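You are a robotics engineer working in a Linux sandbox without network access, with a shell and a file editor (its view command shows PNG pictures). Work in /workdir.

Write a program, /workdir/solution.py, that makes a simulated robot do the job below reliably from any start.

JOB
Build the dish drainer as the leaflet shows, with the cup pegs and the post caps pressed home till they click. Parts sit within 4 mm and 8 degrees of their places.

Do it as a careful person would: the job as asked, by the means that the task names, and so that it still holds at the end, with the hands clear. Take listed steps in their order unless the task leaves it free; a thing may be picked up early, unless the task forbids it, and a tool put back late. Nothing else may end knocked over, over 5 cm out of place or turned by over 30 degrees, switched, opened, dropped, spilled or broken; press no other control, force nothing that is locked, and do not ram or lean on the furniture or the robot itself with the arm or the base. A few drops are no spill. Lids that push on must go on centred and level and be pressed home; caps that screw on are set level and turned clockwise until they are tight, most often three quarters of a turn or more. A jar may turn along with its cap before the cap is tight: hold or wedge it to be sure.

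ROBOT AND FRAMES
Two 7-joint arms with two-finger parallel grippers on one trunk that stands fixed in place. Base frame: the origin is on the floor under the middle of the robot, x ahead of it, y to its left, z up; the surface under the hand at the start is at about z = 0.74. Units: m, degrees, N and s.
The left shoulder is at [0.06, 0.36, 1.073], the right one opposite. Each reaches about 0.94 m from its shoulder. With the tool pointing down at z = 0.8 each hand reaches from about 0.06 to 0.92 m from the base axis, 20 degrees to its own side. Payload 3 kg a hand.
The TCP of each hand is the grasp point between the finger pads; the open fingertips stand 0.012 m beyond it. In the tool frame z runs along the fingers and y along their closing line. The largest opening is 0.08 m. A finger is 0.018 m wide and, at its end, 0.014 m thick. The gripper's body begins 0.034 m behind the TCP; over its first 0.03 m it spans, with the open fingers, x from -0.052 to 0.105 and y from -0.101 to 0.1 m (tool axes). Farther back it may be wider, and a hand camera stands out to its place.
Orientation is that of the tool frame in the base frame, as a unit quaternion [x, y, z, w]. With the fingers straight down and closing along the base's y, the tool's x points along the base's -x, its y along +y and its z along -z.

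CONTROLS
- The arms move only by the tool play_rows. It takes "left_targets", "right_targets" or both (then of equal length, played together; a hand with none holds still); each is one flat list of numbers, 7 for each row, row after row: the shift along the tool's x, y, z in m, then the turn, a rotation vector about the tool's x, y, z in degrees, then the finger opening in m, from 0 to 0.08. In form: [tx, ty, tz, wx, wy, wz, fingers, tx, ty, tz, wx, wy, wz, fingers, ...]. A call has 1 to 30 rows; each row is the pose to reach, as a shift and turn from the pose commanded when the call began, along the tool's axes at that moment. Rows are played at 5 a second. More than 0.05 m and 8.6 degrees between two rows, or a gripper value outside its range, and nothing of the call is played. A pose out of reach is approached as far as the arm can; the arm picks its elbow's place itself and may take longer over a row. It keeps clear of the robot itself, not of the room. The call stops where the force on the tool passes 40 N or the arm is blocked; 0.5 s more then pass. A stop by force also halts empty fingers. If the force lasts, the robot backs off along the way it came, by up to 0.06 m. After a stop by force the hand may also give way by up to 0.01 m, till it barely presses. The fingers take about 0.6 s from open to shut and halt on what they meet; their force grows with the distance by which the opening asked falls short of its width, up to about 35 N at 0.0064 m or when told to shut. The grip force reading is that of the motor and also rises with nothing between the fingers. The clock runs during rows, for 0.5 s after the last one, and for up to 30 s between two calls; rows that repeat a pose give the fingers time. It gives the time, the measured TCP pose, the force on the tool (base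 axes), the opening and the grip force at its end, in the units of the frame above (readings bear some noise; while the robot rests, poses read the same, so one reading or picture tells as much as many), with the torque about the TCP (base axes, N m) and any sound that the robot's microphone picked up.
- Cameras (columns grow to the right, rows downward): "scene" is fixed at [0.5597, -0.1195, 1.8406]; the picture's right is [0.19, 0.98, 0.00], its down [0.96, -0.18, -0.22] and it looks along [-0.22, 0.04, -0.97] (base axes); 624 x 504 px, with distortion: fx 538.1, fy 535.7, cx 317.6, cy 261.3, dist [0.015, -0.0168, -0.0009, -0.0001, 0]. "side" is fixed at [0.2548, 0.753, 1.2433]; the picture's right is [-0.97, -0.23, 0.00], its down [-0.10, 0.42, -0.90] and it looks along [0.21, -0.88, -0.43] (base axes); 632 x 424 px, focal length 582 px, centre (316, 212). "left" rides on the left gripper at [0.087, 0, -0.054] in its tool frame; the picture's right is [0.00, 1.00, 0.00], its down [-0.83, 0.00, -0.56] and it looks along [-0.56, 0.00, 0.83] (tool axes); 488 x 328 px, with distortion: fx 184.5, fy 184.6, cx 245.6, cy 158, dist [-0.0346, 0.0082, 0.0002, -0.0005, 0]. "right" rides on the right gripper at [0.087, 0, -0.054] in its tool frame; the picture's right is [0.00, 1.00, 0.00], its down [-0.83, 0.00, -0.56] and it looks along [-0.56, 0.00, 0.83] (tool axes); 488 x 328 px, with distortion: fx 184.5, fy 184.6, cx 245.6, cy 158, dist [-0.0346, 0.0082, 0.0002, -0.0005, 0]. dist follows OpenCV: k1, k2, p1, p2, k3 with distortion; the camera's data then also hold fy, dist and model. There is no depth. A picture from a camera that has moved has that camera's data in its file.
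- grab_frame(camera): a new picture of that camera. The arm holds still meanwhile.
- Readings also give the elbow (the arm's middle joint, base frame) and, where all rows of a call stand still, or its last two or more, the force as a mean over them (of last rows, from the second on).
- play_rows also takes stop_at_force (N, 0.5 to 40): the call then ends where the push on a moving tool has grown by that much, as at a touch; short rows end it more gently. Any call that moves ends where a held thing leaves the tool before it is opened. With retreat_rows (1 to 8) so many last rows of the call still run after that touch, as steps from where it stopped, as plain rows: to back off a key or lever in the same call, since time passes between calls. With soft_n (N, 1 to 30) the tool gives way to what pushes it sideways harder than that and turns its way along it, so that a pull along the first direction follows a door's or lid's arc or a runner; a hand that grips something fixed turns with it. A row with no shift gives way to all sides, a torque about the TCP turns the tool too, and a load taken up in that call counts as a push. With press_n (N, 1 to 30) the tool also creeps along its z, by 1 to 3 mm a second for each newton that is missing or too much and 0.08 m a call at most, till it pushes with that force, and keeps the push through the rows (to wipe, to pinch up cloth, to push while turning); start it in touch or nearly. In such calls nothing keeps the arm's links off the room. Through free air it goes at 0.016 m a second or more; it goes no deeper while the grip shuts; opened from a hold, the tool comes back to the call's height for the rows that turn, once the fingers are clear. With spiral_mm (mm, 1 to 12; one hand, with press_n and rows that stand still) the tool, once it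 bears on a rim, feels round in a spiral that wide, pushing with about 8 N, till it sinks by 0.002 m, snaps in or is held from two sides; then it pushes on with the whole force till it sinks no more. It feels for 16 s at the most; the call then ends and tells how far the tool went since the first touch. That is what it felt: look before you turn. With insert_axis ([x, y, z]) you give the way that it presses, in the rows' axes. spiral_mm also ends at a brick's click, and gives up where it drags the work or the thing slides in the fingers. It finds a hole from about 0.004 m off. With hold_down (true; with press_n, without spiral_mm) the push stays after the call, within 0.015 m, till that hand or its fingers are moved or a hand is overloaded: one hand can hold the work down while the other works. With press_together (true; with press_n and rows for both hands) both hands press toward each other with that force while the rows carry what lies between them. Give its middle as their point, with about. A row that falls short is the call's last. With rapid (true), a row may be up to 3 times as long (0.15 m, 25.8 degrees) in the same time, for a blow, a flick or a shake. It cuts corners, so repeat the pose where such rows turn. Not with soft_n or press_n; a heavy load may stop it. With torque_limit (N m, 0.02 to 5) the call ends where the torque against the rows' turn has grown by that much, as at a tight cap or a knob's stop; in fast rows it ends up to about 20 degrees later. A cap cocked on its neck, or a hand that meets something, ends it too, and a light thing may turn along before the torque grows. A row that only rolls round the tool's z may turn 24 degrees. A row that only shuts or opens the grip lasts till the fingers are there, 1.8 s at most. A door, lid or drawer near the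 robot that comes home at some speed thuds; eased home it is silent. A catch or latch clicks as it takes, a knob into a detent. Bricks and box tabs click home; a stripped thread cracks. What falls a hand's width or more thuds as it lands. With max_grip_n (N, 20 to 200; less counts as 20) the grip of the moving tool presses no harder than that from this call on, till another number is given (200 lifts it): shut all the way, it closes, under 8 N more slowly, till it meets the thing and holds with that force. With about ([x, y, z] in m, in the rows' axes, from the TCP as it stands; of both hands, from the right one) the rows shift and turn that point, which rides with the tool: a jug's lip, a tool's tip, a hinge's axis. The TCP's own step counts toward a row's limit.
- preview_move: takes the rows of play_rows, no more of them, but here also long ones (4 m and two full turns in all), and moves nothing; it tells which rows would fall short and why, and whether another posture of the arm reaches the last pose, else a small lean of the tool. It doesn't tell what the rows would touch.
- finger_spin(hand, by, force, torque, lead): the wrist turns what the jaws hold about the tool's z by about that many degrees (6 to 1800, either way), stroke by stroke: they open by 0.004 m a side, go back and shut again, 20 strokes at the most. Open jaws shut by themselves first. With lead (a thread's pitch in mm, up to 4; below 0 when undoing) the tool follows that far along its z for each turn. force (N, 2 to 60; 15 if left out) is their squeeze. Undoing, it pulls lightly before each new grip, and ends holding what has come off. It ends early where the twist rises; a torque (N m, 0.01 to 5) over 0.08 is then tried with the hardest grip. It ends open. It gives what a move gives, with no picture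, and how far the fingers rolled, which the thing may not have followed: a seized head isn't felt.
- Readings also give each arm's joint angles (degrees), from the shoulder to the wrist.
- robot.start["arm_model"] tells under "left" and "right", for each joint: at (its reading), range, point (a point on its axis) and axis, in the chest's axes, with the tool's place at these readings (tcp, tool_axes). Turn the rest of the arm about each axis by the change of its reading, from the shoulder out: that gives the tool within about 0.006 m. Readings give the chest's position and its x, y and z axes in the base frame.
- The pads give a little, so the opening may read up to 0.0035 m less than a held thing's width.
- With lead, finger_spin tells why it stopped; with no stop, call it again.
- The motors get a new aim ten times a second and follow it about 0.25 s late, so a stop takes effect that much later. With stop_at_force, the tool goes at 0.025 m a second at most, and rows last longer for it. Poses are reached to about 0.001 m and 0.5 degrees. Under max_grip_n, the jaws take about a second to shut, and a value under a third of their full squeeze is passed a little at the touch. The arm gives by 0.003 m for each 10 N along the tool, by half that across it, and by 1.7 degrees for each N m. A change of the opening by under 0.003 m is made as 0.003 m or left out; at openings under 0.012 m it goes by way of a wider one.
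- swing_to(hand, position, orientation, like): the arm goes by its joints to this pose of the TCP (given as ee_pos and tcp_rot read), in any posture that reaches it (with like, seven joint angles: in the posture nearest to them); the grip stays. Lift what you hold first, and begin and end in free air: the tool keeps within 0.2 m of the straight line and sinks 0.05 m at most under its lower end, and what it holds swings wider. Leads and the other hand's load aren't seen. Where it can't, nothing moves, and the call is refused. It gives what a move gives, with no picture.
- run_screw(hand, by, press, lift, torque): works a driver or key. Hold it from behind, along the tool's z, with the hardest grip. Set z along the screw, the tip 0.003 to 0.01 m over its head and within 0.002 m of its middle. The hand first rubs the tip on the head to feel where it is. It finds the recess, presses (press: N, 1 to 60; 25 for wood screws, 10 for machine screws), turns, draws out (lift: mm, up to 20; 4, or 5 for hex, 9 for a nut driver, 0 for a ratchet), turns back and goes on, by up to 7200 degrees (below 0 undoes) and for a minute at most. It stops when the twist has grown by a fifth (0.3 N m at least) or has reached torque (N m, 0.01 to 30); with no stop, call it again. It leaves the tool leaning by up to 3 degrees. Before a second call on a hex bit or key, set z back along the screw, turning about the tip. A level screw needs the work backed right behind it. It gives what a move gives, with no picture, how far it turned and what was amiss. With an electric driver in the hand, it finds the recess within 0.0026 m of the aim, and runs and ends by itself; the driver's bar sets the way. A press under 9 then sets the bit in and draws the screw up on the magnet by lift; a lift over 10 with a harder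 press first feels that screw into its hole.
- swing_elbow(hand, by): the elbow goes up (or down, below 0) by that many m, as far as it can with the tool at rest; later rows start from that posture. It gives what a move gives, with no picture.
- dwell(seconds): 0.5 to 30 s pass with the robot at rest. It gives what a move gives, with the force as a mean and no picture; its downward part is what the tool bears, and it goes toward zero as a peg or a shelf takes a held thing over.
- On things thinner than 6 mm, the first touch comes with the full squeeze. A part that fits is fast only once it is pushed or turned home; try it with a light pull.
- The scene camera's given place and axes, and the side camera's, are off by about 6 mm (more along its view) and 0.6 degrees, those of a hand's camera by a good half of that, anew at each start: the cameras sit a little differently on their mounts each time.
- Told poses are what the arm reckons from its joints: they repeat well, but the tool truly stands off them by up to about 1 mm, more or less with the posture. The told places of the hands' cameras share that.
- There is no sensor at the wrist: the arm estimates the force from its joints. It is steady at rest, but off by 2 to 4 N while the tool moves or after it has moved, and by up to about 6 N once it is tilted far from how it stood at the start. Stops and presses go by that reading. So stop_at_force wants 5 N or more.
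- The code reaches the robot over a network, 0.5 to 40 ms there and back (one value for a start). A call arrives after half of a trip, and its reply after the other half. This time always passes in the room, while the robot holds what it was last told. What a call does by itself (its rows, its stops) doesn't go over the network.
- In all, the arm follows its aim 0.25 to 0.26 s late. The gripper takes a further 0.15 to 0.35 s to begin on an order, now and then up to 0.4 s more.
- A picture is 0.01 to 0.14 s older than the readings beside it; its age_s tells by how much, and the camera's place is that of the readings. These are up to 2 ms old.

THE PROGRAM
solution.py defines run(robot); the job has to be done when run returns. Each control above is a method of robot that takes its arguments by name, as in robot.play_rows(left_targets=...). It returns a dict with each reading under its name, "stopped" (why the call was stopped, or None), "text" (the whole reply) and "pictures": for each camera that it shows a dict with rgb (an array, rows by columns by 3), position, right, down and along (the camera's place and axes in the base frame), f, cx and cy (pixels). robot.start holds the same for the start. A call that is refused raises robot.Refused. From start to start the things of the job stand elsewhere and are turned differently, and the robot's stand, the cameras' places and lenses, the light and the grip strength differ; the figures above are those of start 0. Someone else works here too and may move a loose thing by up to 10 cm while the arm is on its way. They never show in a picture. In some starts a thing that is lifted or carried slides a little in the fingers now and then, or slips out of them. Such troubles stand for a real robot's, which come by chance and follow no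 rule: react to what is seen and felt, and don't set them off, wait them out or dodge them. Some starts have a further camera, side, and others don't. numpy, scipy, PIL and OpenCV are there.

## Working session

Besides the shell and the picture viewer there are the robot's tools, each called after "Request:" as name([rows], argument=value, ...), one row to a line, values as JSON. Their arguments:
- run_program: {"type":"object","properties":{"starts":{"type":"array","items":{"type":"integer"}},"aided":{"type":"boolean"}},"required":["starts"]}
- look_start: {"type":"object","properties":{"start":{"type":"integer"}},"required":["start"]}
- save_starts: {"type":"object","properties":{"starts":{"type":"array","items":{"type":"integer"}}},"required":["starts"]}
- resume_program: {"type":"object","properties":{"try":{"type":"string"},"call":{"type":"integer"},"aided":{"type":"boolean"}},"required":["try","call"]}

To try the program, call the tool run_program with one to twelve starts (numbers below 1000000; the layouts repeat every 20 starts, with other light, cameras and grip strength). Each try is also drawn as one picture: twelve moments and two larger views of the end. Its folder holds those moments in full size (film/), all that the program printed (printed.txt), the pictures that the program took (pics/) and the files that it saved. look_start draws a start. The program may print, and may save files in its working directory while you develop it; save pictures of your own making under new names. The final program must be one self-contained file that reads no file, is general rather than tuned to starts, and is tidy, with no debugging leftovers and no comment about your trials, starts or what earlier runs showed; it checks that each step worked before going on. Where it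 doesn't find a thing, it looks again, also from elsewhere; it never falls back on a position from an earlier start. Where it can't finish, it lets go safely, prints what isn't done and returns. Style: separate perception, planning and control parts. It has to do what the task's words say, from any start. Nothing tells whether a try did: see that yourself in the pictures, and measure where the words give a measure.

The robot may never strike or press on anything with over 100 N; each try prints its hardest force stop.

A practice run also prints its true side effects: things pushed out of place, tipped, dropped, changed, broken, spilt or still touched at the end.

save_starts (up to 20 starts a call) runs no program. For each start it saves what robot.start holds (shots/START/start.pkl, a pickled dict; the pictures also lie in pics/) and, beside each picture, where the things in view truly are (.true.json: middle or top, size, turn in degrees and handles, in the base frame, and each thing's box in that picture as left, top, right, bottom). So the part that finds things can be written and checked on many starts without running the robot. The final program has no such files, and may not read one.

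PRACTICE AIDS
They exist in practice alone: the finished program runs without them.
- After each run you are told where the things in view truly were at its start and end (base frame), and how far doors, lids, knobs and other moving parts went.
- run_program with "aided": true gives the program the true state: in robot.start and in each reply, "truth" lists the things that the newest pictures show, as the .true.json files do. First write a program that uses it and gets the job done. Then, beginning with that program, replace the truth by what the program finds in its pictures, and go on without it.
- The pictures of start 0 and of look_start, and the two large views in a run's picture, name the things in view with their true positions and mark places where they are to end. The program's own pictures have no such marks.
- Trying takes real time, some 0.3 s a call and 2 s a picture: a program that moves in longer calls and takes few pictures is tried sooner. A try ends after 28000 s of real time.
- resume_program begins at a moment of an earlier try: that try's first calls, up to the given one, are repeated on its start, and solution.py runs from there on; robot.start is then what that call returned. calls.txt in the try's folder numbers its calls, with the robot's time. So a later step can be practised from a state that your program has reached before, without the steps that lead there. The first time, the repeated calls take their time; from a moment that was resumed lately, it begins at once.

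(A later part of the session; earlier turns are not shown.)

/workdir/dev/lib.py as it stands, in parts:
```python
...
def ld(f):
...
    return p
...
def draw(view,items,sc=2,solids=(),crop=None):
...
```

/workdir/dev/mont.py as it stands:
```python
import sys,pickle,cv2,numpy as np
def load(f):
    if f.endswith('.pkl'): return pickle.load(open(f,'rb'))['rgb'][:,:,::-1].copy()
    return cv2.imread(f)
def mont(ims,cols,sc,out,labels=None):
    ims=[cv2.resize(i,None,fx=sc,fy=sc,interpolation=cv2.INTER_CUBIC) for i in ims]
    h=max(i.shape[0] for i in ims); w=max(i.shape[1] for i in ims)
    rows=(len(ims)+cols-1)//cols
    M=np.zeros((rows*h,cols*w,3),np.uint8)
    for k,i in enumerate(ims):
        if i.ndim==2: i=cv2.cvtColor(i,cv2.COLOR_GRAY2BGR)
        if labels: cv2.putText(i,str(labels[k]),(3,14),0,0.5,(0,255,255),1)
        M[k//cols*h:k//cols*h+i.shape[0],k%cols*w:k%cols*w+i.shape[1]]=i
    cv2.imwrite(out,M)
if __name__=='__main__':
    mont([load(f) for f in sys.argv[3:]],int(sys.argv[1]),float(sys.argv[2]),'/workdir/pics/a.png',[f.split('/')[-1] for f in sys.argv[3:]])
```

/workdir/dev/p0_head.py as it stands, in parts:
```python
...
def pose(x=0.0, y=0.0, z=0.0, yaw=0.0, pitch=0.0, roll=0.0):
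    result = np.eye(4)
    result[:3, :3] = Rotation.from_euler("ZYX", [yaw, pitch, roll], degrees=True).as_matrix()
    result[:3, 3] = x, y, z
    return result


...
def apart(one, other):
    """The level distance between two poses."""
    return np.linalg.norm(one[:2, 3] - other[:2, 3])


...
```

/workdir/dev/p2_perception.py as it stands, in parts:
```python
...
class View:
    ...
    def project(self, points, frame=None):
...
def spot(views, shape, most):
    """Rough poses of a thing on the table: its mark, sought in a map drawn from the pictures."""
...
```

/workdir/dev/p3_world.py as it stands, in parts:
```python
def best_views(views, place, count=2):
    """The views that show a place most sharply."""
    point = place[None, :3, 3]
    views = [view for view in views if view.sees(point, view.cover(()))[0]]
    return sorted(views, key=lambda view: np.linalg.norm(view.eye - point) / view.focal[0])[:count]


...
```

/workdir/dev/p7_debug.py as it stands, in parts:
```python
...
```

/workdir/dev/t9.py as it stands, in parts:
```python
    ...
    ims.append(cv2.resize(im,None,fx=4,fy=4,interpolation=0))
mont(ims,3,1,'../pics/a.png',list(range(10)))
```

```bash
            around = world.cloud(*parts[:1 - on_base], clutter=not on_base)
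            put = best_stand(side, shape, target, grip, around, barred)
            for part, cloud in zip(parts, clouds) if put.cost < np.inf else ():
                take = best_stand(side, shape, part.pose, grip, cloud, barred)
                if cost + put.cost + take.cost < (best.cost if best else np.inf):
                    best = Plan(cost + put.cost + take.cost, side, part, grip, take, put)
    return best


def cost_to_take(world, part, place, leans=LEANS):
    """How hard it would be to pick the part up, if it stood at this place."""
    cloud = world.cloud(part)
    best = np.inf
    for lean in leans:
        for side in SIDES if best > abs(lean) / 10 else ():
            stand = best_stand(side, part.shape, place, grip_on(part.shape, lean), cloud)
            best = min(best, stand.cost + abs(lean) / 10)
    return best


def free_places(world, part, around, radius):
    """Poses on the bare table near a given one, where the part has room, the nearest first."""
    ground = cKDTree(world.cloud(part)[:, :2])
    outline = part.shape.cloud[:: 1 + len(part.shape.cloud) // 80]
    turns = {0, wrap(heading(world.base) - heading(around), 180)} if part.shape is RAIL else {0}
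    steps = (0.005, 0.02) if part.shape is RAIL else (0.02, 0.02)
    shifts = itertools.product(*(spaced(-radius, radius, step) for step in steps))
    for x, y in sorted(shifts, key=lambda shift: np.hypot(*shift)):
        for turn in turns:
            place = shifted(at_height(around, TABLE), x, y) @ pose(yaw=turn)
            points = carry(place, outline)
            if world.on_table(points).all() and ground.query(points[:, :2])[0].min() > 0.012:
                yield place


def plan_setting_aside(world, part, radius=0.1):
    """A place from which the part can be taken when its turn comes, and the move there."""
    later = world.at_step(part.shape)
    for place in free_places(world, part, part.pose, radius):
        if cost_to_take(later, part, place, (0,)) < EASY:
            plan = plan_move(world, [part], place, False)
            if plan:
                return plan, place
    return None, None


def cruising_height(world, start, end, hang, breadth, *left_out):
    """The TCP's height at which the hand, and what hangs under it, clears all on a straight way."""
    cloud = world.cloud(*left_out)
    way = end[:2, 3] - start[:2, 3]
    offsets = cloud[:, :2] - start[:2, 3]
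    share = np.clip(offsets @ way / max(way @ way, 1e-9), 0, 1)
    under = np.linalg.norm(offsets - share[:, None] * way, axis=1) < breadth
    return cloud[under, 2].max(initial=TABLE) + hang + 0.025


EASY = 3.0
E
cat > p5_control.py <<'E'


# ---------------------------------------------------------------------------
# Control
# ---------------------------------------------------------------------------

class Trouble(Exception):
    """A step did not work."""


class Arm:
    """One arm. Its poses are those that its camera's data give, which are the most exact."""

    def __init__(self, robot, side):
        self.robot, self.side = robot, side
        self.mount, self.bias, self.clicks = np.eye(4), np.zeros(3), 0
        self.read(robot.start)
        self.aim, self.opening = self.tool, min(self.width, 0.08)

    def read(self, reply):
        self.tool = np.eye(4)
        self.tool[:3, :3] = Rotation.from_quat(reply[f"{self.side}_tcp_rot"]).as_matrix()
        self.tool[:3, 3] = reply[f"{self.side}_ee_pos"] + self.bias
        self.width = reply[f"{self.side}_gripper_width"]
        self.force = np.array(reply[f"{self.side}_contact_force"])  # DEBUG
        self.stopped = reply.get("stopped")
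        heard = [line for line in reply.get("text", "").splitlines() if line.startswith("heard")]
        self.clicks += any("snap" in line or "click" in line for line in heard)
        if heard or self.stopped: note('   !', self.side, heard, self.stopped, self.tool, self.force)  # DEBUG

    def look(self):
        picture = self.robot.grab_frame(camera=self.side)["pictures"][self.side]
        view = View(picture, self.mount, self.width)
        self.bias = self.bias + view.tool[:3, 3] - self.tool[:3, 3]
        self.aim = self.tool = view.tool
        keep(view, picture, self)  # DEBUG
        return view

    def rows(self, poses):
        rows = [np.r_[difference(self.aim, goal), self.opening] for goal in poses]
        return {f"{self.side}_targets": np.concatenate(rows).tolist()}

    def play(self, poses, **options):
        """Play these poses; False if the call was stopped."""
        self.read(self.robot.play_rows(**self.rows(poses), **options))
        self.aim = self.tool if self.stopped else poses[-1]
        return not self.stopped

    def way(self, start, end, step=0.045, turn=8.0):
        """Poses along a straight line, turning the way that the wrist's range allows."""
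        first, last = (np.r_[tool[:3, 3], tool_angles(self.side, tool)] for tool in (start, end))
        change = last - first
        count = int(max(np.linalg.norm(change[:3]) / step, np.linalg.norm(change[3:]) / turn)) + 1
        return [pose(*(first + change * k / count)) @ DOWN for k in range(1, count + 1)]

    def move(self, *goals, step=0.045, **options):
        """Go through the goals in free air; False if the arm was stopped or fell short."""
        ends = (self.aim,) + goals
        poses = [goal for start, end in zip(ends, goals) for goal in self.way(start, end, step)]
        poses.append(goals[-1])
        for first in range(0, len(poses), 20):
            if not self.play(poses[first:first + 20], **options):
                return False
            error = difference(self.aim, self.tool)
            if np.linalg.norm(error[:3]) > 0.004 or np.linalg.norm(error[3:]) > 2:
                note('   short', self.side, self.aim, error)  # DEBUG
                self.aim = self.tool
        return np.linalg.norm(self.tool[:3, 3] - goals[-1][:3, 3]) < 0.004

    def reaches(self, *goals):
        ends = (self.aim,) + goals
        poses = [goal for start, end in zip(ends, goals) for goal in self.way(start, end, 0.6, 90)]
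        text = self.robot.preview_move(**self.rows(poses))["text"]
        if "short" in text: note('   preview', text)  # DEBUG
        return "would fall short" not in text

    def push(self, z, force):
        """Go slowly down to this height, or until the tool bears with this force."""
        self.play(self.way(self.aim, at_height(self.aim, z), 0.0025)[:28], stop_at_force=force)
        note('   push', round(z, 4), self.tool, self.force)  # DEBUG

    def relax(self):
        """Take the push off the tool."""
        self.play([at_height(self.aim, self.tool[2, 3])] * 2)

    def set_fingers(self, opening):
        self.opening = min(opening, 0.08)
        self.play([self.aim] * 3)
E
cat > p6_job.py <<'E'


# ---------------------------------------------------------------------------
# The job
# ---------------------------------------------------------------------------

class Job:
    def __init__(self, robot):
        self.robot, self.world = robot, None
        self.arms = {side: Arm(robot, side) for side in SIDES}
        self.barred = []

    # -- getting about

    def parking(self, arm):
        return pose(0.38, 0.68 * SIDES[arm.side], 1.08) @ DOWN

    def park(self, arm):
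        if apart(arm.tool, self.parking(arm)) > 0.02:
            self.travel(arm, self.parking(arm))

    def travel(self, arm, goal, part=None):
        """Up, across and down to the goal, with this part in the hand."""
        height = max(arm.aim[2, 3], goal[2, 3])
        if self.world and self.world.table is not None:
            hang = HANDLING[part.shape].height if part else 0.015
            breadth = 0.2 if part and part.shape is RAIL else 0.13
            height = max(height, cruising_height(self.world, arm.aim, goal, hang, breadth, part))
        return arm.move(at_height(arm.aim, height), at_height(goal, height), goal)

    def take_over(self, side):
        """The arm of this side, with the other one out of its way."""
        for arm in self.arms.values():
            if arm.side != side:
                self.park(arm)
        return self.arms[side]

    def view_from(self, arm, *place):
        self.travel(arm, viewpoint(arm.side, *place))
        return arm.look()

    def scene_view(self):
        for arm in self.arms.values():
            self.park(arm)
        picture = self.robot.grab_frame(camera="scene")["pictures"]["scene"]
        keep(None, picture, None)  # DEBUG
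        return View(picture)

    # -- finding things

    def locate_base(self, scene):
        """The base's rough pose, from the scene camera or else from the hands."""
        base = find_base(scene)
        for side, y in (("right", -0.15), ("left", 0.05), ("right", -0.4), ("left", 0.3)):
            if base is None:
                base = find_base(self.view_from(self.take_over(side), 0.48, y, 0.41, 0, 20))
        if base is None:
            raise Trouble("the drainer's base was not found")
        return at_height(upright(base), TABLE)

    def calibrate(self, arm, base):
        """Find the camera's seat from views of the base; gives these views and the base's pose."""
        sign = SIDES[arm.side]
        for shift in (0, 0.02, -0.02):
            x, y = base[0, 3], base[1, 3] + shift
            views = [self.view_from(arm, x - 0.05, y + 0.03 * sign, 0.40, 0, 25)]
            found = find_base(views[0])
            if found is not None:
                base = at_height(upright(found), TABLE)
            x, y = base[0, 3], base[1, 3] + shift
            views += [self.view_from(arm, x + dx, y + dy * sign, height, yaw * sign) for dx, dy, height, yaw in
                      ((-0.045, -0.07, 0.23, 55), (-0.06, 0.03, 0.17, 0), (-0.07, -0.03, 0.23, 0), (0, 0.09, 0.23, -90))]
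            result = calibrate(views, base)
            if result:
                arm.mount = result[0]
                note('calibrated', arm.side, difference(np.eye(4), result[0]), result[1])  # DEBUG
                return views, result[1]
        raise Trouble(f"the {arm.side} hand's camera could not be calibrated")

    def side_views(self, arm, base, places):
        x, y = base[:2, 3]
        return [self.view_from(arm, x + dx, y + dy * SIDES[arm.side], 0.41, 0, pitch) for dx, dy, pitch in places]

    def survey(self):
        for arm in self.arms.values():
            arm.opening = 0.0
            arm.move(at_height(arm.aim, 1.08))
        scene = self.scene_view()
        base, views = self.locate_base(scene), []
        for side in SIDES:
            arm = self.take_over(side)
            close, base = self.calibrate(arm, base)
            views += close + self.side_views(arm, base, ((-0.04, 0.30, 25), (0.06, 0.47, 5)))
        seen = find_base(scene)
        if seen is not None and apart(seen, base) < 0.03:
            scene.remount(inverse(scene.told) @ base @ inverse(upright(seen)) @ scene.told)
            views.append(scene)
        self.world = World(base)
        self.world.survey(views)
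        for places in (((-0.12, 0.18, 25), (0.1, 0.28, 15)), ((-0.1, 0.5, 25), (0.02, 0.1, 10))):
            if self.world.missing():
                for side in SIDES:
                    views += self.side_views(self.take_over(side), base, places)
                self.world.survey(views)
        dump('world', self.world)  # DEBUG

    def search(self, shape):
        """Look for all loose parts of this shape anew."""
        world = self.world
        world.loose = [part for part in world.loose if part.shape is not shape]
        views = []
        for places in (((-0.05, 0.0, 25), (-0.04, 0.30, 25), (0.06, 0.47, 5)),
                       ((-0.12, 0.18, 25), (0.1, 0.28, 15), (-0.1, 0.5, 25))):
            for side in SIDES:
                views += self.side_views(self.take_over(side), world.base, places)
            world.find_parts(views, shape)
            if shape not in world.missing():
                return

    # -- handling

    def take(self, arm, plan):
        """Measure the part from two heights and grip it; gives its pose in the tool frame."""
        part, shape = plan.part, plan.part.shape
        solids = self.world.solids(part)
        place = part.pose @ pose(yaw=plan.take.turn)
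        top = place[2, 3] + shape.height
        arm.opening = plan.take.opening
        self.travel(arm, at_height(place @ plan.grip, max(top + 0.15, TABLE + 0.21)))
        high = arm.look()
        first = fit([high], shape, place, None, solids, 0.012)
        note(' high', first)  # DEBUG
        if first.support < 0.5:
            raise Lost(part)
        if not arm.move(at_height(first.pose @ plan.grip, top + 0.035)):
            raise Trouble("the hand did not get over the part")
        low = arm.look()
        second = fit([low], shape, first.pose, None, solids, 0.004)
        both = fit([low, high], shape, second.pose, freed(shape), solids)
        note(' low', second, both)  # DEBUG
        if both.support < 0.5 or apart(first.pose, both.pose) > 0.004:
            raise Lost(part)
        part.pose = both.pose @ pose(yaw=-plan.take.turn)
        goal = both.pose @ plan.grip
        arm.move(at_height(goal, arm.aim[2, 3]))
        if not arm.move(goal, step=0.005, stop_at_force=7):
            raise Trouble("the fingers met something on the way to the part")
        arm.set_fingers(0.0)
        note(' grip', arm.width, arm.force)  # DEBUG
        if abs(arm.width + 0.001 - HANDLING[shape].width) > 0.003:
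            arm.set_fingers(plan.take.opening)
            raise Lost(part)
        view = arm.look()
        off = inverse(both.pose @ plan.grip) @ view.tool
        held = inverse(plan.grip @ pose(off[0, 3], 0, off[2, 3], pitch=difference(np.eye(4), off)[4]))
        debug_hold(view, shape, held, 'grip')  # DEBUG
        return held

    def track_base(self, views, radius, carried=()):
        found = fit(views, BASE, self.world.base, freed(BASE), self.world.solids() + list(carried), radius)
        note(' base', found)  # DEBUG
        if found.support < 0.55:
            raise Trouble("the base is not where it was")
        self.world.base = found.pose

    def put(self, arm, plan, held, index):
        part, shape, world = plan.part, plan.part.shape, self.world
        handling = HANDLING[shape]
        world.loose.remove(part)

        def goal(rise):
            return shifted(world.slot(shape, index) @ pose(yaw=plan.put.turn) @ inverse(held), z=rise)

        def in_hand():
            return [carry(arm.tool @ held, solid) for solid in shape.solids]

        arm.move(shifted(arm.aim, z=0.03), step=0.015)
        self.travel(arm, at_height(goal(0), max(goal(0.08)[2, 3], TABLE + 0.23)), part)
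        high = arm.look()
        debug_hold(high, shape, held, 'high')  # DEBUG
        if arm.width < handling.width - 0.005:
            raise Trouble("dropped")
        self.track_base([high], 0.008, in_hand())
        arm.move(goal(handling.entry + 0.007))
        low = arm.look()
        debug_hold(low, shape, held, 'low')  # DEBUG
        self.track_base([low, high], 0, in_hand())
        arm.move(goal(handling.entry + 0.004))
        seat = goal(0)[2, 3]
        clicks = arm.clicks
        arm.push(seat + handling.entry - 0.005, 8)
        if arm.tool[2, 3] > seat + handling.entry - 0.0025:
            note('   SPIRAL')  # DEBUG
            arm.relax()
            arm.play([arm.aim] * 10, press_n=10, spiral_mm=4)
            arm.aim = arm.tool
        arm.push(seat - (0.012 if handling.clicks else 0.004), 20 if handling.clicks else 8)
        note(' seated', round((arm.tool[2, 3] - seat) * 1e3, 1), arm.clicks - clicks, (arm.tool[:2, 3] - goal(0)[:2, 3]) * 1e3)  # DEBUG
        arm.relax()
        arm.set_fingers(plan.put.opening)
        arm.move(shifted(arm.aim, z=shape.height - handling.height + 0.04))
        solids = world.solids()
        world.built.add((shape, index))
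        view = arm.look()
        found = fit([view], shape, world.slot(shape, index), None, solids)
        note(' check', found, difference(world.slot(shape, index), found.pose)[:3] * 1e3)  # DEBUG

    def set_down(self, arm, plan, held, place):
        goal = place @ pose(yaw=plan.put.turn) @ inverse(held)
        arm.move(shifted(arm.aim, z=0.03), step=0.015)
        self.travel(arm, shifted(goal, z=0.015), plan.part)
        arm.push(goal[2, 3] - 0.003, 6)
        arm.relax()
        arm.set_fingers(plan.put.opening)
        plan.part.pose = place
        arm.move(shifted(arm.aim, z=plan.part.shape.height - HANDLING[plan.part.shape].height + 0.04))

    def set_aside(self, plan, place):
        note('ASIDE', plan.part.shape.name, plan.side, plan.part.pose, place, plan.take, plan.put)  # DEBUG
        arm = self.take_over(plan.side)
        self.set_down(arm, plan, self.take(arm, plan), place)

    def clear_way(self):
        """Move the parts that the growing drainer would put out of the hands' reach."""
        world = self.world
        for part in world.parts(RAIL) + world.parts(CAP):
            later = world.at_step(part.shape)
            if part.shape is RAIL:
                later.loose = [other for other in later.loose if other.shape is not RAIL]
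            if cost_to_take(later, part, part.pose) < 5:
                continue
            plan, place = plan_setting_aside(world, part)
            others = [other for other in world.parts(RAIL) if other is not part]
            if plan is None and part.shape is RAIL and others:
                alone = copy.copy(world)
                alone.loose = [other for other in world.loose if other is not others[0]]
                _, place = plan_setting_aside(alone, part)
                if place is not None:
                    claimed = copy.copy(world)
                    claimed.loose = world.loose + [Thing(RAIL, place)]
                    first, there = plan_setting_aside(claimed, others[0])
                    if first:
                        self.set_aside(first, there)
                        plan, place = plan_setting_aside(world, part)
            if plan:
                self.set_aside(plan, place)

    def install(self, shape, index):
        world = self.world
        if not world.parts(shape):
            raise Trouble(f"no {shape.name} was found")
        plan = plan_move(world, world.parts(shape), world.slot(shape, index), True, self.barred)
        if plan is None:
            raise Trouble(f"no {shape.name} can be reached")
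        note('INSTALL', shape.name, index, plan.side, round(plan.cost, 1), plan.part.pose, 'lean', round(tool_angles('left', plan.grip)[1]), plan.take, plan.put)  # DEBUG
        arm = self.take_over(plan.side)
        self.put(arm, plan, self.take(arm, plan), index)

    def build(self):
        self.survey()
        for shape in ORDER:
            self.clear_way()
            for _ in range(len(ON_BASE[shape]) + 3):
                if self.world.open_slots(shape):
                    try:
                        self.install(shape, self.world.open_slots(shape)[0])
                    except Lost as lost:
                        note('LOST', lost.args[0].shape.name)  # DEBUG
                        if shape.mark:
                            self.search(shape)


class Lost(Trouble):
    """A part is not where it was."""


def run(robot):
    job = Job(robot)
    try:
        job.build()
    except Trouble as trouble:
        print("Not done:", trouble)
    for arm in job.arms.values():
        job.park(arm)
E
cat > p7_debug.py <<'E'


import pickle, time  # DEBUG
_LOG = []  # DEBUG
_N = [0]  # DEBUG
def _fmt(a):  # DEBUG
    if isinstance(a, Fit): return '%s|%.2f,%d' % (_fmt(a.pose), a.support, a.count)  # DEBUG
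    if isinstance(a, Stand): return '[%.1f t%d o%.0f]' % (a.cost, a.turn, a.opening * 1e3)  # DEBUG
    if isinstance(a, np.ndarray) and a.shape == (4, 4): return '(%.4f %.4f %.4f %.1f)' % (*a[:3, 3], heading(a))  # DEBUG
    if isinstance(a, np.ndarray): return '[' + ' '.join('%.3g' % round(x, 4 if np.abs(a).max() < .1 else 2) for x in a.ravel()) + ']'  # DEBUG
    if isinstance(a, list): return '[' + ' '.join(map(_fmt, a)) + ']'  # DEBUG
    return str(a)  # DEBUG
def note(*a):  # DEBUG
    line = '%03d ' % _N[0] + ' '.join(map(_fmt, a))  # DEBUG
    if globals().get('_OFFLINE'): print(line)  # DEBUG
    else: open('log.txt', 'a').write(line + '\n')  # DEBUG
def keep(view, picture, arm):  # DEBUG
    _N[0] += 1  # DEBUG
    p = {k: v for k, v in picture.items() if k != 'rgb'}; p['png'] = cv2.imencode('.png', picture['rgb'])[1]  # DEBUG
    if arm: p.update(w=arm.width, mount=arm.mount, side=arm.side)  # DEBUG
    pickle.dump(p, open('v%03d.pkl' % _N[0], 'wb'))  # DEBUG
def dump(name, w):  # DEBUG
    pickle.dump(dict(base=w.base, racks=[r.pose for r in w.racks], loose=[(p.shape.name, p.pose) for p in w.loose], built=[(s.name, i) for s, i in w.built], table=w.table, clutter=w.clutter), open(name + '.pkl', 'wb'))  # DEBUG
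def debug_hold(view, shape, held, tag):  # DEBUG
    guess = view.tool @ held  # DEBUG
    f = fit([view], shape, guess, np.array([.0005, .0005, .004, .1, .3, .3]))  # DEBUG
    note('   hold', tag, round(view.opening, 4), difference(guess, f.pose) * [1e3, 1e3, 1e3, 1, 1, 1], round(f.support, 2))  # DEBUG
    pickle.dump((shape.name, held, tag), open('h%03d.pkl' % _N[0], 'wb'))  # DEBUG
E
python3 - <<'E'
s=open('/workdir/dev/p0_head.py').read()
s=s.replace("import itertools","import copy\nimport itertools")
open('/workdir/dev/p0_head.py','w').write(s)
s=open('/workdir/dev/p2_perception.py').read()
s=s.replace("LOOSE = ","FIXED = np.array([0.002, 0.002, 0.002, 1e-3, 1e-3, 1e-3])\nLOOSE = ")
s=s.replace('''def nudges(''','''def freed(shape):
    """The spread for a standing thing whose height is measured too."""
    return (FLAT if shape.symmetry else ROUND) + (0, 0, 0.0015, 0, 0, 0)


def nudges(''')
s=s.replace('''    if spread is None:
        spread''','''    if not views:
        return Fit(guess, 0.0, 0)
    if spread is None:
        spread''')
open('/workdir/dev/p2_perception.py','w').write(s)
E
cat > build.py <<'E'
import glob,sys,re
s=''.join(open(f).read() for f in sorted(glob.glob('/workdir/dev/p[0-9]_*.py')))
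if 'final' in sys.argv:
    s=''.join(l for l in s.splitlines(True) if not l.rstrip().endswith('# DEBUG')).rstrip()+'\n'
compile(s,'solution.py','exec')
open('/workdir/solution.py','w').write(s); print(len(s.splitlines()),'lines')
E
cat > lib.py <<'E'
import pickle,glob,sys,time
exec(''.join(open(f).read() for f in sorted(glob.glob('/workdir/dev/p[0-9]_*.py'))))
_OFFLINE=True
from mont import mont
np.set_printoptions(precision=4,suppress=True,linewidth=200)
SH={s.name:s for s in ORDER}
def ld(f):
    p=pickle.load(open(f,'rb'))
    if isinstance(p,dict) and 'png' in p: p['rgb']=cv2.imdecode(p['png'],1)
    return p
def lv(f,mount=None):
    p=ld(f); return View(p,p.get('mount',np.eye(4)) if mount is None else mount,p.get('w'))
def lw(f):
    d=ld(f); w=World(d['base']); w.racks=[Thing(RACK,p) for p in d['racks']]; w.loose=[Thing(SH[n],p) for n,p in d['loose']]
    w.built={(SH[n],i) for n,i in d['built']}; w.table=d['table']; w.clutter=d['clutter']; return w
def draw(view,items,sc=2,solids=(),crop=None):
    im=cv2.resize(np.clip(view.rgb,0,255).astype(np.uint8)[:,:,::-1],None,fx=sc,fy=sc,interpolation=cv2.INTER_CUBIC)
    cov=view.cover(solids)
    for sh,pl in items:
        e,px,n=view.visible_edges(sh,pl,cov)
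        if len(px)==0: continue
        off,cl=trace(view,px,n,e.cue,1.25)
        for p,o,c in zip(px,off,cl):
            q=(p+.5)*sc-.5
            cv2.circle(im,(int(round(q[0]*8)),int(round(q[1]*8))),8 if sc>2 else 4,(0,255,0) if c and abs(o)<.8 else (0,0,255),-1,cv2.LINE_AA,3)
    if crop: im=im[crop[2]*sc:crop[3]*sc,crop[0]*sc:crop[1]*sc]
    return im
def xy(T): return '(%.4f %.4f %.4f %.1f)'%(*T[:3,3],heading(T))
E
cat > t10.py <<'E'
from lib import *
cal=ld('cal.pkl')
for i in map(int,sys.argv[1:]):
    D=f'../runs/006_start{i}/'; base=cal[i,'r'][1]
    V=[lv(D+n+'.pkl',cal[i,n[0]][0]) for n in('rs0','rs1','ls0','ls1','rc0','rc1','lc1','rc3','lc3')]
    sv=View(ld(D+'scene.pkl')); b=find_base(sv)
    sv.remount(inverse(sv.told)@base@inverse(upright(b))@sv.told); V.append(sv)
    t=time.time(); w=World(base); w.survey(V); print('==',i,round(time.time()-t,1),[s.name for s in w.missing()],len(w.clutter))
    dump(f'w{i}',w)
E
python3 t10.py 0 1 2 3 4 > o1.txt & python3 t10.py 5 6 7 8 9 > o2.txt; wait; cat o1.txt o2.txt | cut -c5-140
```

```text
rack 0.74 [0.38 0.36 0.74 0.73 0.4 0.4 0.23 0.24 0.29 0.32 0.24 0.25] (0.5144 -0.4163 0.7400 0.4)
rack 0.75 [0.75 0.39 0.26 0.27 0.67 0.29 0.17 0.19 0.24 0.23 0.18 0.18] (0.5005 0.1996 0.7400 -0.2)
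cutlery pot (0.4159 -0.5039 0.7400 0.0)|0.91,495
cutlery pot (0.3654 -0.3869 0.7400 -0.0)|0.91,494
side rail (0.3372 -0.1109 0.7400 -0.9)|0.97,437
side rail (0.2910 -0.2089 0.7400 2.7)|0.85,552
 13.7 ['post cap'] 9595
rack 0.88 [0.87 0.88 0.35 0.36 0.29 0.28 0.36 0.36 0.16 0.16 0.41 0.4] (0.5176 -0.5682 0.7400 -179.6)
rack 0.72 [0.28 0.25 0.72 0.31 0.22 0.22 0.18 0.16 0.09 0.05 0.58 0.26] (0.4999 0.0513 0.7400 0.4)
cutlery pot (0.3151 -0.6106 0.7400 -0.0)|0.79,459
cutlery pot (0.4033 -0.5510 0.7400 0.0)|0.72,495
side rail (0.3519 -0.2597 0.7400 0.5)|0.99,519
side rail (0.2996 -0.2443 0.7400 5.3)|0.97,507
post cap (0.3763 0.1783 0.7400 -0.0)|0.71,207
 15.1 ['post cap'] 10693
rack 0.76 [0.76 0.74 0.47 0.47 0.39 0.39 0.38 0.4 0.17 0.13 0.31 0.3] (0.5159 -0.4711 0.7400 -0.1)
rack 0.81 [0.28 0.28 0.81 0.38 0.2 0.16 0.65 0.3 0.1 0.11 0.13 0.26] (0.5010 0.1491 0.7400 -0.1)
cutlery pot (0.6472 -0.4663 0.7400 0.0)|0.97,497
cutlery pot (0.3783 -0.4053 0.7400 0.0)|0.89,496
side rail (0.3550 -0.1396 0.7400 1.4)|0.99,447
side rail (0.2896 -0.2020 0.7400 -4.6)|0.98,534
post cap (0.3652 0.2845 0.7400 -0.0)|0.92,207
post cap (0.3688 0.0921 0.7400 0.0)|0.90,208
post cap (0.5074 0.3102 0.7400 -0.0)|0.85,207
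post cap (0.5047 0.5428 0.7400 0.0)|0.65,69
 14.3 [] 9992
rack 0.54 [0.47 0.47 0.54 0.52 0.39 0.38 0.33 0.33 0.06 0.06 0.08 0.08] (0.5653 -0.3708 0.7400 -0.2)
rack 0.79 [0.79 0.39 0.2 0.29 0.64 0.33 0.19 0.23 0.03 0.13 0.02 0.13] (0.5511 0.2489 0.7400 -0.1)
cutlery pot (0.4172 -0.3721 0.7400 -0.0)|0.86,495
cutlery pot (0.4076 -0.4522 0.7400 -0.0)|0.84,492
side rail (0.3303 -0.1419 0.7400 0.8)|0.99,537
side rail (0.3901 -0.0544 0.7400 -3.7)|0.94,446
post cap (0.3405 0.1859 0.7400 -0.0)|0.96,208
post cap (0.4415 0.1677 0.7400 -0.0)|0.93,208
post cap (0.5908 0.4447 0.7400 -0.0)|0.82,210
 15.1 ['post cap'] 6939
rack 0.83 [0.38 0.36 0.83 0.83 0.31 0.32 0.41 0.42 0.65 0.66 0.33 0.33] (0.5182 -0.4700 0.7400 -179.9)
rack 0.89 [0.89 0.32 0.31 0.33 0.2 0.24 0.2 0.21 0.28 0.31 0.19 0.21] (0.5020 0.1511 0.7400 0.2)
cutlery pot (0.3554 -0.4039 0.7400 -0.0)|0.94,488
cutlery pot (0.3217 -0.4979 0.7400 -0.0)|0.88,436
side rail (0.2969 -0.2241 0.7400 -1.2)|0.98,524
side rail (0.3417 -0.1155 0.7400 1.5)|0.97,542
post cap (0.4090 0.1071 0.7400 -0.0)|0.99,210
post cap (0.3311 0.1394 0.7400 0.0)|0.75,208
post cap (0.5754 0.5615 0.7400 0.0)|0.71,69
 15.3 ['post cap'] 9604
rack 0.81 [0.8 0.81 0.34 0.34 0.31 0.29 0.37 0.36 0.32 0.32 0.18 0.18] (0.5162 -0.4687 0.7400 -179.9)
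rack 0.78 [0.27 0.31 0.78 0.39 0.64 0.3 0.17 0.23 0.17 0.19 0.09 0.13] (0.5003 0.1514 0.7400 0.1)
cutlery pot (0.3010 -0.4447 0.7400 -0.0)|0.92,419
cutlery pot (0.3147 -0.5302 0.7400 0.0)|0.87,491
side rail (0.3572 -0.1280 0.7400 2.2)|0.98,449
side rail (0.2978 -0.0540 0.7400 4.3)|0.87,557
post cap (0.3189 0.2399 0.7400 0.0)|0.93,207
post cap (0.3903 0.2553 0.7400 -0.0)|0.91,207
post cap (0.6555 0.1773 0.7400 0.0)|0.90,209
post cap (0.3982 0.1447 0.7400 0.0)|0.85,210
 14.8 [] 9607
rack 0.59 [0.39 0.35 0.59 0.59 0.33 0.31 0.39 0.39 0.31 0.31 0.28 0.28] (0.5168 -0.4185 0.7400 0.6)
rack 0.82 [0.82 0.48 0.23 0.34 0.19 0.24 0.2 0.27 0.66 0.37 0.24 0.23] (0.5015 0.1996 0.7400 -0.0)
cutlery pot (0.3545 -0.5239 0.7400 0.0)|0.79,496
cutlery pot (0.3103 -0.4236 0.7400 -0.0)|0.76,430
side rail (0.3479 -0.0871 0.7400 2.6)|0.93,443
side rail (0.2860 -0.1332 0.7400 4.1)|0.90,413
post cap (0.3581 0.1976 0.7400 -0.0)|0.99,187
post cap (0.3611 0.3032 0.7400 0.0)|0.97,207
post cap (0.2931 0.2886 0.7400 -0.0)|0.96,207
post cap (0.3131 0.3918 0.7400 0.0)|0.95,210
 14.3 [] 8652
rack 0.71 [0.45 0.45 0.71 0.66 0.44 0.44 0.31 0.3 0.16 0.17 0.32 0.31] (0.5183 -0.4200 0.7400 0.1)
rack 0.63 [0.63 0.38 0.23 0.25 0.63 0.3 0.11 0.16 0.05 0.1 0.22 0.16] (0.5011 0.2485 0.7400 0.4)
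cutlery pot (0.3570 -0.4911 0.7400 -0.0)|0.80,496
cutlery pot (0.4049 -0.4084 0.7400 -0.0)|0.72,494
side rail (0.3113 -0.0857 0.7400 -1.5)|0.92,360
side rail (0.3534 -0.1105 0.7400 0.4)|0.92,442
post cap (0.4048 0.3393 0.7400 0.0)|1.00,208
post cap (0.2981 0.1602 0.7400 0.0)|0.98,208
post cap (0.3618 0.1322 0.7400 -0.0)|0.96,208
 14.2 ['post cap'] 10032
rack 0.71 [0.71 0.65 0.39 0.44 0.35 0.33 0.39 0.4 0.29 0.28 0.32 0.33] (0.6168 -0.3695 0.7400 0.0)
rack 0.84 [0.32 0.24 0.84 0.42 0.2 0.22 0.67 0.37 0.16 0.18 0.18 0.2] (0.6018 0.2505 0.7400 0.1)
cutlery pot (0.4597 -0.3383 0.7400 0.0)|0.91,498
cutlery pot (0.3881 -0.4655 0.7400 0.0)|0.88,497
side rail (0.3817 -0.1073 0.7400 -2.0)|0.82,535
side rail (0.4328 -0.0016 0.7400 -1.9)|0.75,546
post cap (0.7051 0.4035 0.7400 0.0)|0.96,158
post cap (0.7347 0.2188 0.7400 -0.0)|0.93,212
post cap (0.5852 0.4226 0.7400 0.0)|0.92,138
post cap (0.4489 0.2399 0.7400 -0.0)|0.85,210
 15.8 [] 6018
rack 0.82 [0.38 0.37 0.82 0.81 0.38 0.38 0.31 0.31 0.3 0.3 0.11 0.1] (0.5645 -0.5197 0.7400 -0.3)
rack 0.79 [0.79 0.38 0.24 0.31 0.41 0.29 0.13 0.18 0.13 0.27 0.04 0.06] (0.5507 0.0998 0.7400 -0.1)
cutlery pot (0.3492 -0.4849 0.7400 -0.0)|0.84,491
cutlery pot (0.4539 -0.5228 0.7400 0.0)|0.78,494
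side rail (0.3380 -0.1594 0.7400 -3.5)|0.90,501
side rail (0.3910 -0.2403 0.7400 -2.1)|0.86,527
post cap (0.4106 0.1657 0.7400 0.0)|0.81,207
post cap (0.6171 -0.0257 0.7400 0.0)|0.78,209
post cap (0.3614 0.0783 0.7400 -0.0)|0.77,210
 14.6 ['post cap'] 9890
```

```bash
cd /workdir/dev; cat > t11.py <<'E'
from lib import *
cal=ld('cal.pkl'); ims=[]
for i,caps in ((0,[(.370,.180),(.419,.186),(.386,.124),(.295,.130)]),(1,[(.378,.178),(.357,.068),(.561,.177),(.381,-.02)])):
    D=f'../runs/006_start{i}/'; base=cal[i,'r'][1]; N=('rs0','rs1','ls0','ls1','rc0','rc1','lc1','rc3','lc3')
    V=[lv(D+n+'.pkl',cal[i,n[0]][0]) for n in N]
    G=spot(V,CAP,200)
    for c in caps:
        p=pose(*c,.74); k=[j for j,g in enumerate(G) if apart(g,p)<.01]
        vs=best_views(V,p,3); f=fit(vs,CAP,p,radius=.006)
        print(i,c,k,[round(apart(G[j],p)*1e3) for j in k],[N[V.index(v)] for v in vs],_fmt(f))
        for v in vs:
            u=v.project(p[:3,3]).astype(int); x=int(np.clip(u[0],20,467)); y=int(np.clip(u[1],20,307))
            ims.append(draw(v,[(CAP,f.pose)],5,crop=(x-20,x+20,y-20,y+20)))
mont(ims,9,1,'../pics/a.png')
E
sed -i 's/^from lib import \*/from lib import *\nfrom lib import _fmt/' t11.py; python3 t11.py
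```

```text
0 (0.37, 0.18) [] [] ['rc0', 'ls0', 'lc3'] (0.3702 0.1794 0.7400 0.0)|0.88,211
0 (0.419, 0.186) [] [] ['rc0', 'ls0', 'lc3'] (0.4192 0.1861 0.7400 0.0)|0.97,212
0 (0.386, 0.124) [] [] ['rc0', 'lc3', 'ls0'] (0.3858 0.1245 0.7400 -0.0)|0.87,209
0 (0.295, 0.13) [] [] ['lc3', 'rc0', 'ls0'] (0.2954 0.1305 0.7400 0.0)|0.94,176
1 (0.378, 0.178) [11] [2] ['ls0', 'ls1', 'lc3'] (0.3776 0.1780 0.7400 -0.0)|0.90,208
1 (0.357, 0.068) [] [] ['lc3', 'ls1', 'ls0'] (0.3562 0.0678 0.7400 -0.0)|0.80,209
1 (0.561, 0.177) [] [] ['ls0', 'lc1', 'ls1'] (0.5617 0.1767 0.7400 -0.0)|0.48,209
1 (0.381, -0.02) [] [] ['lc3', 'rc0', 'ls1'] (0.3798 -0.0200 0.7400 -0.0)|0.71,207
```

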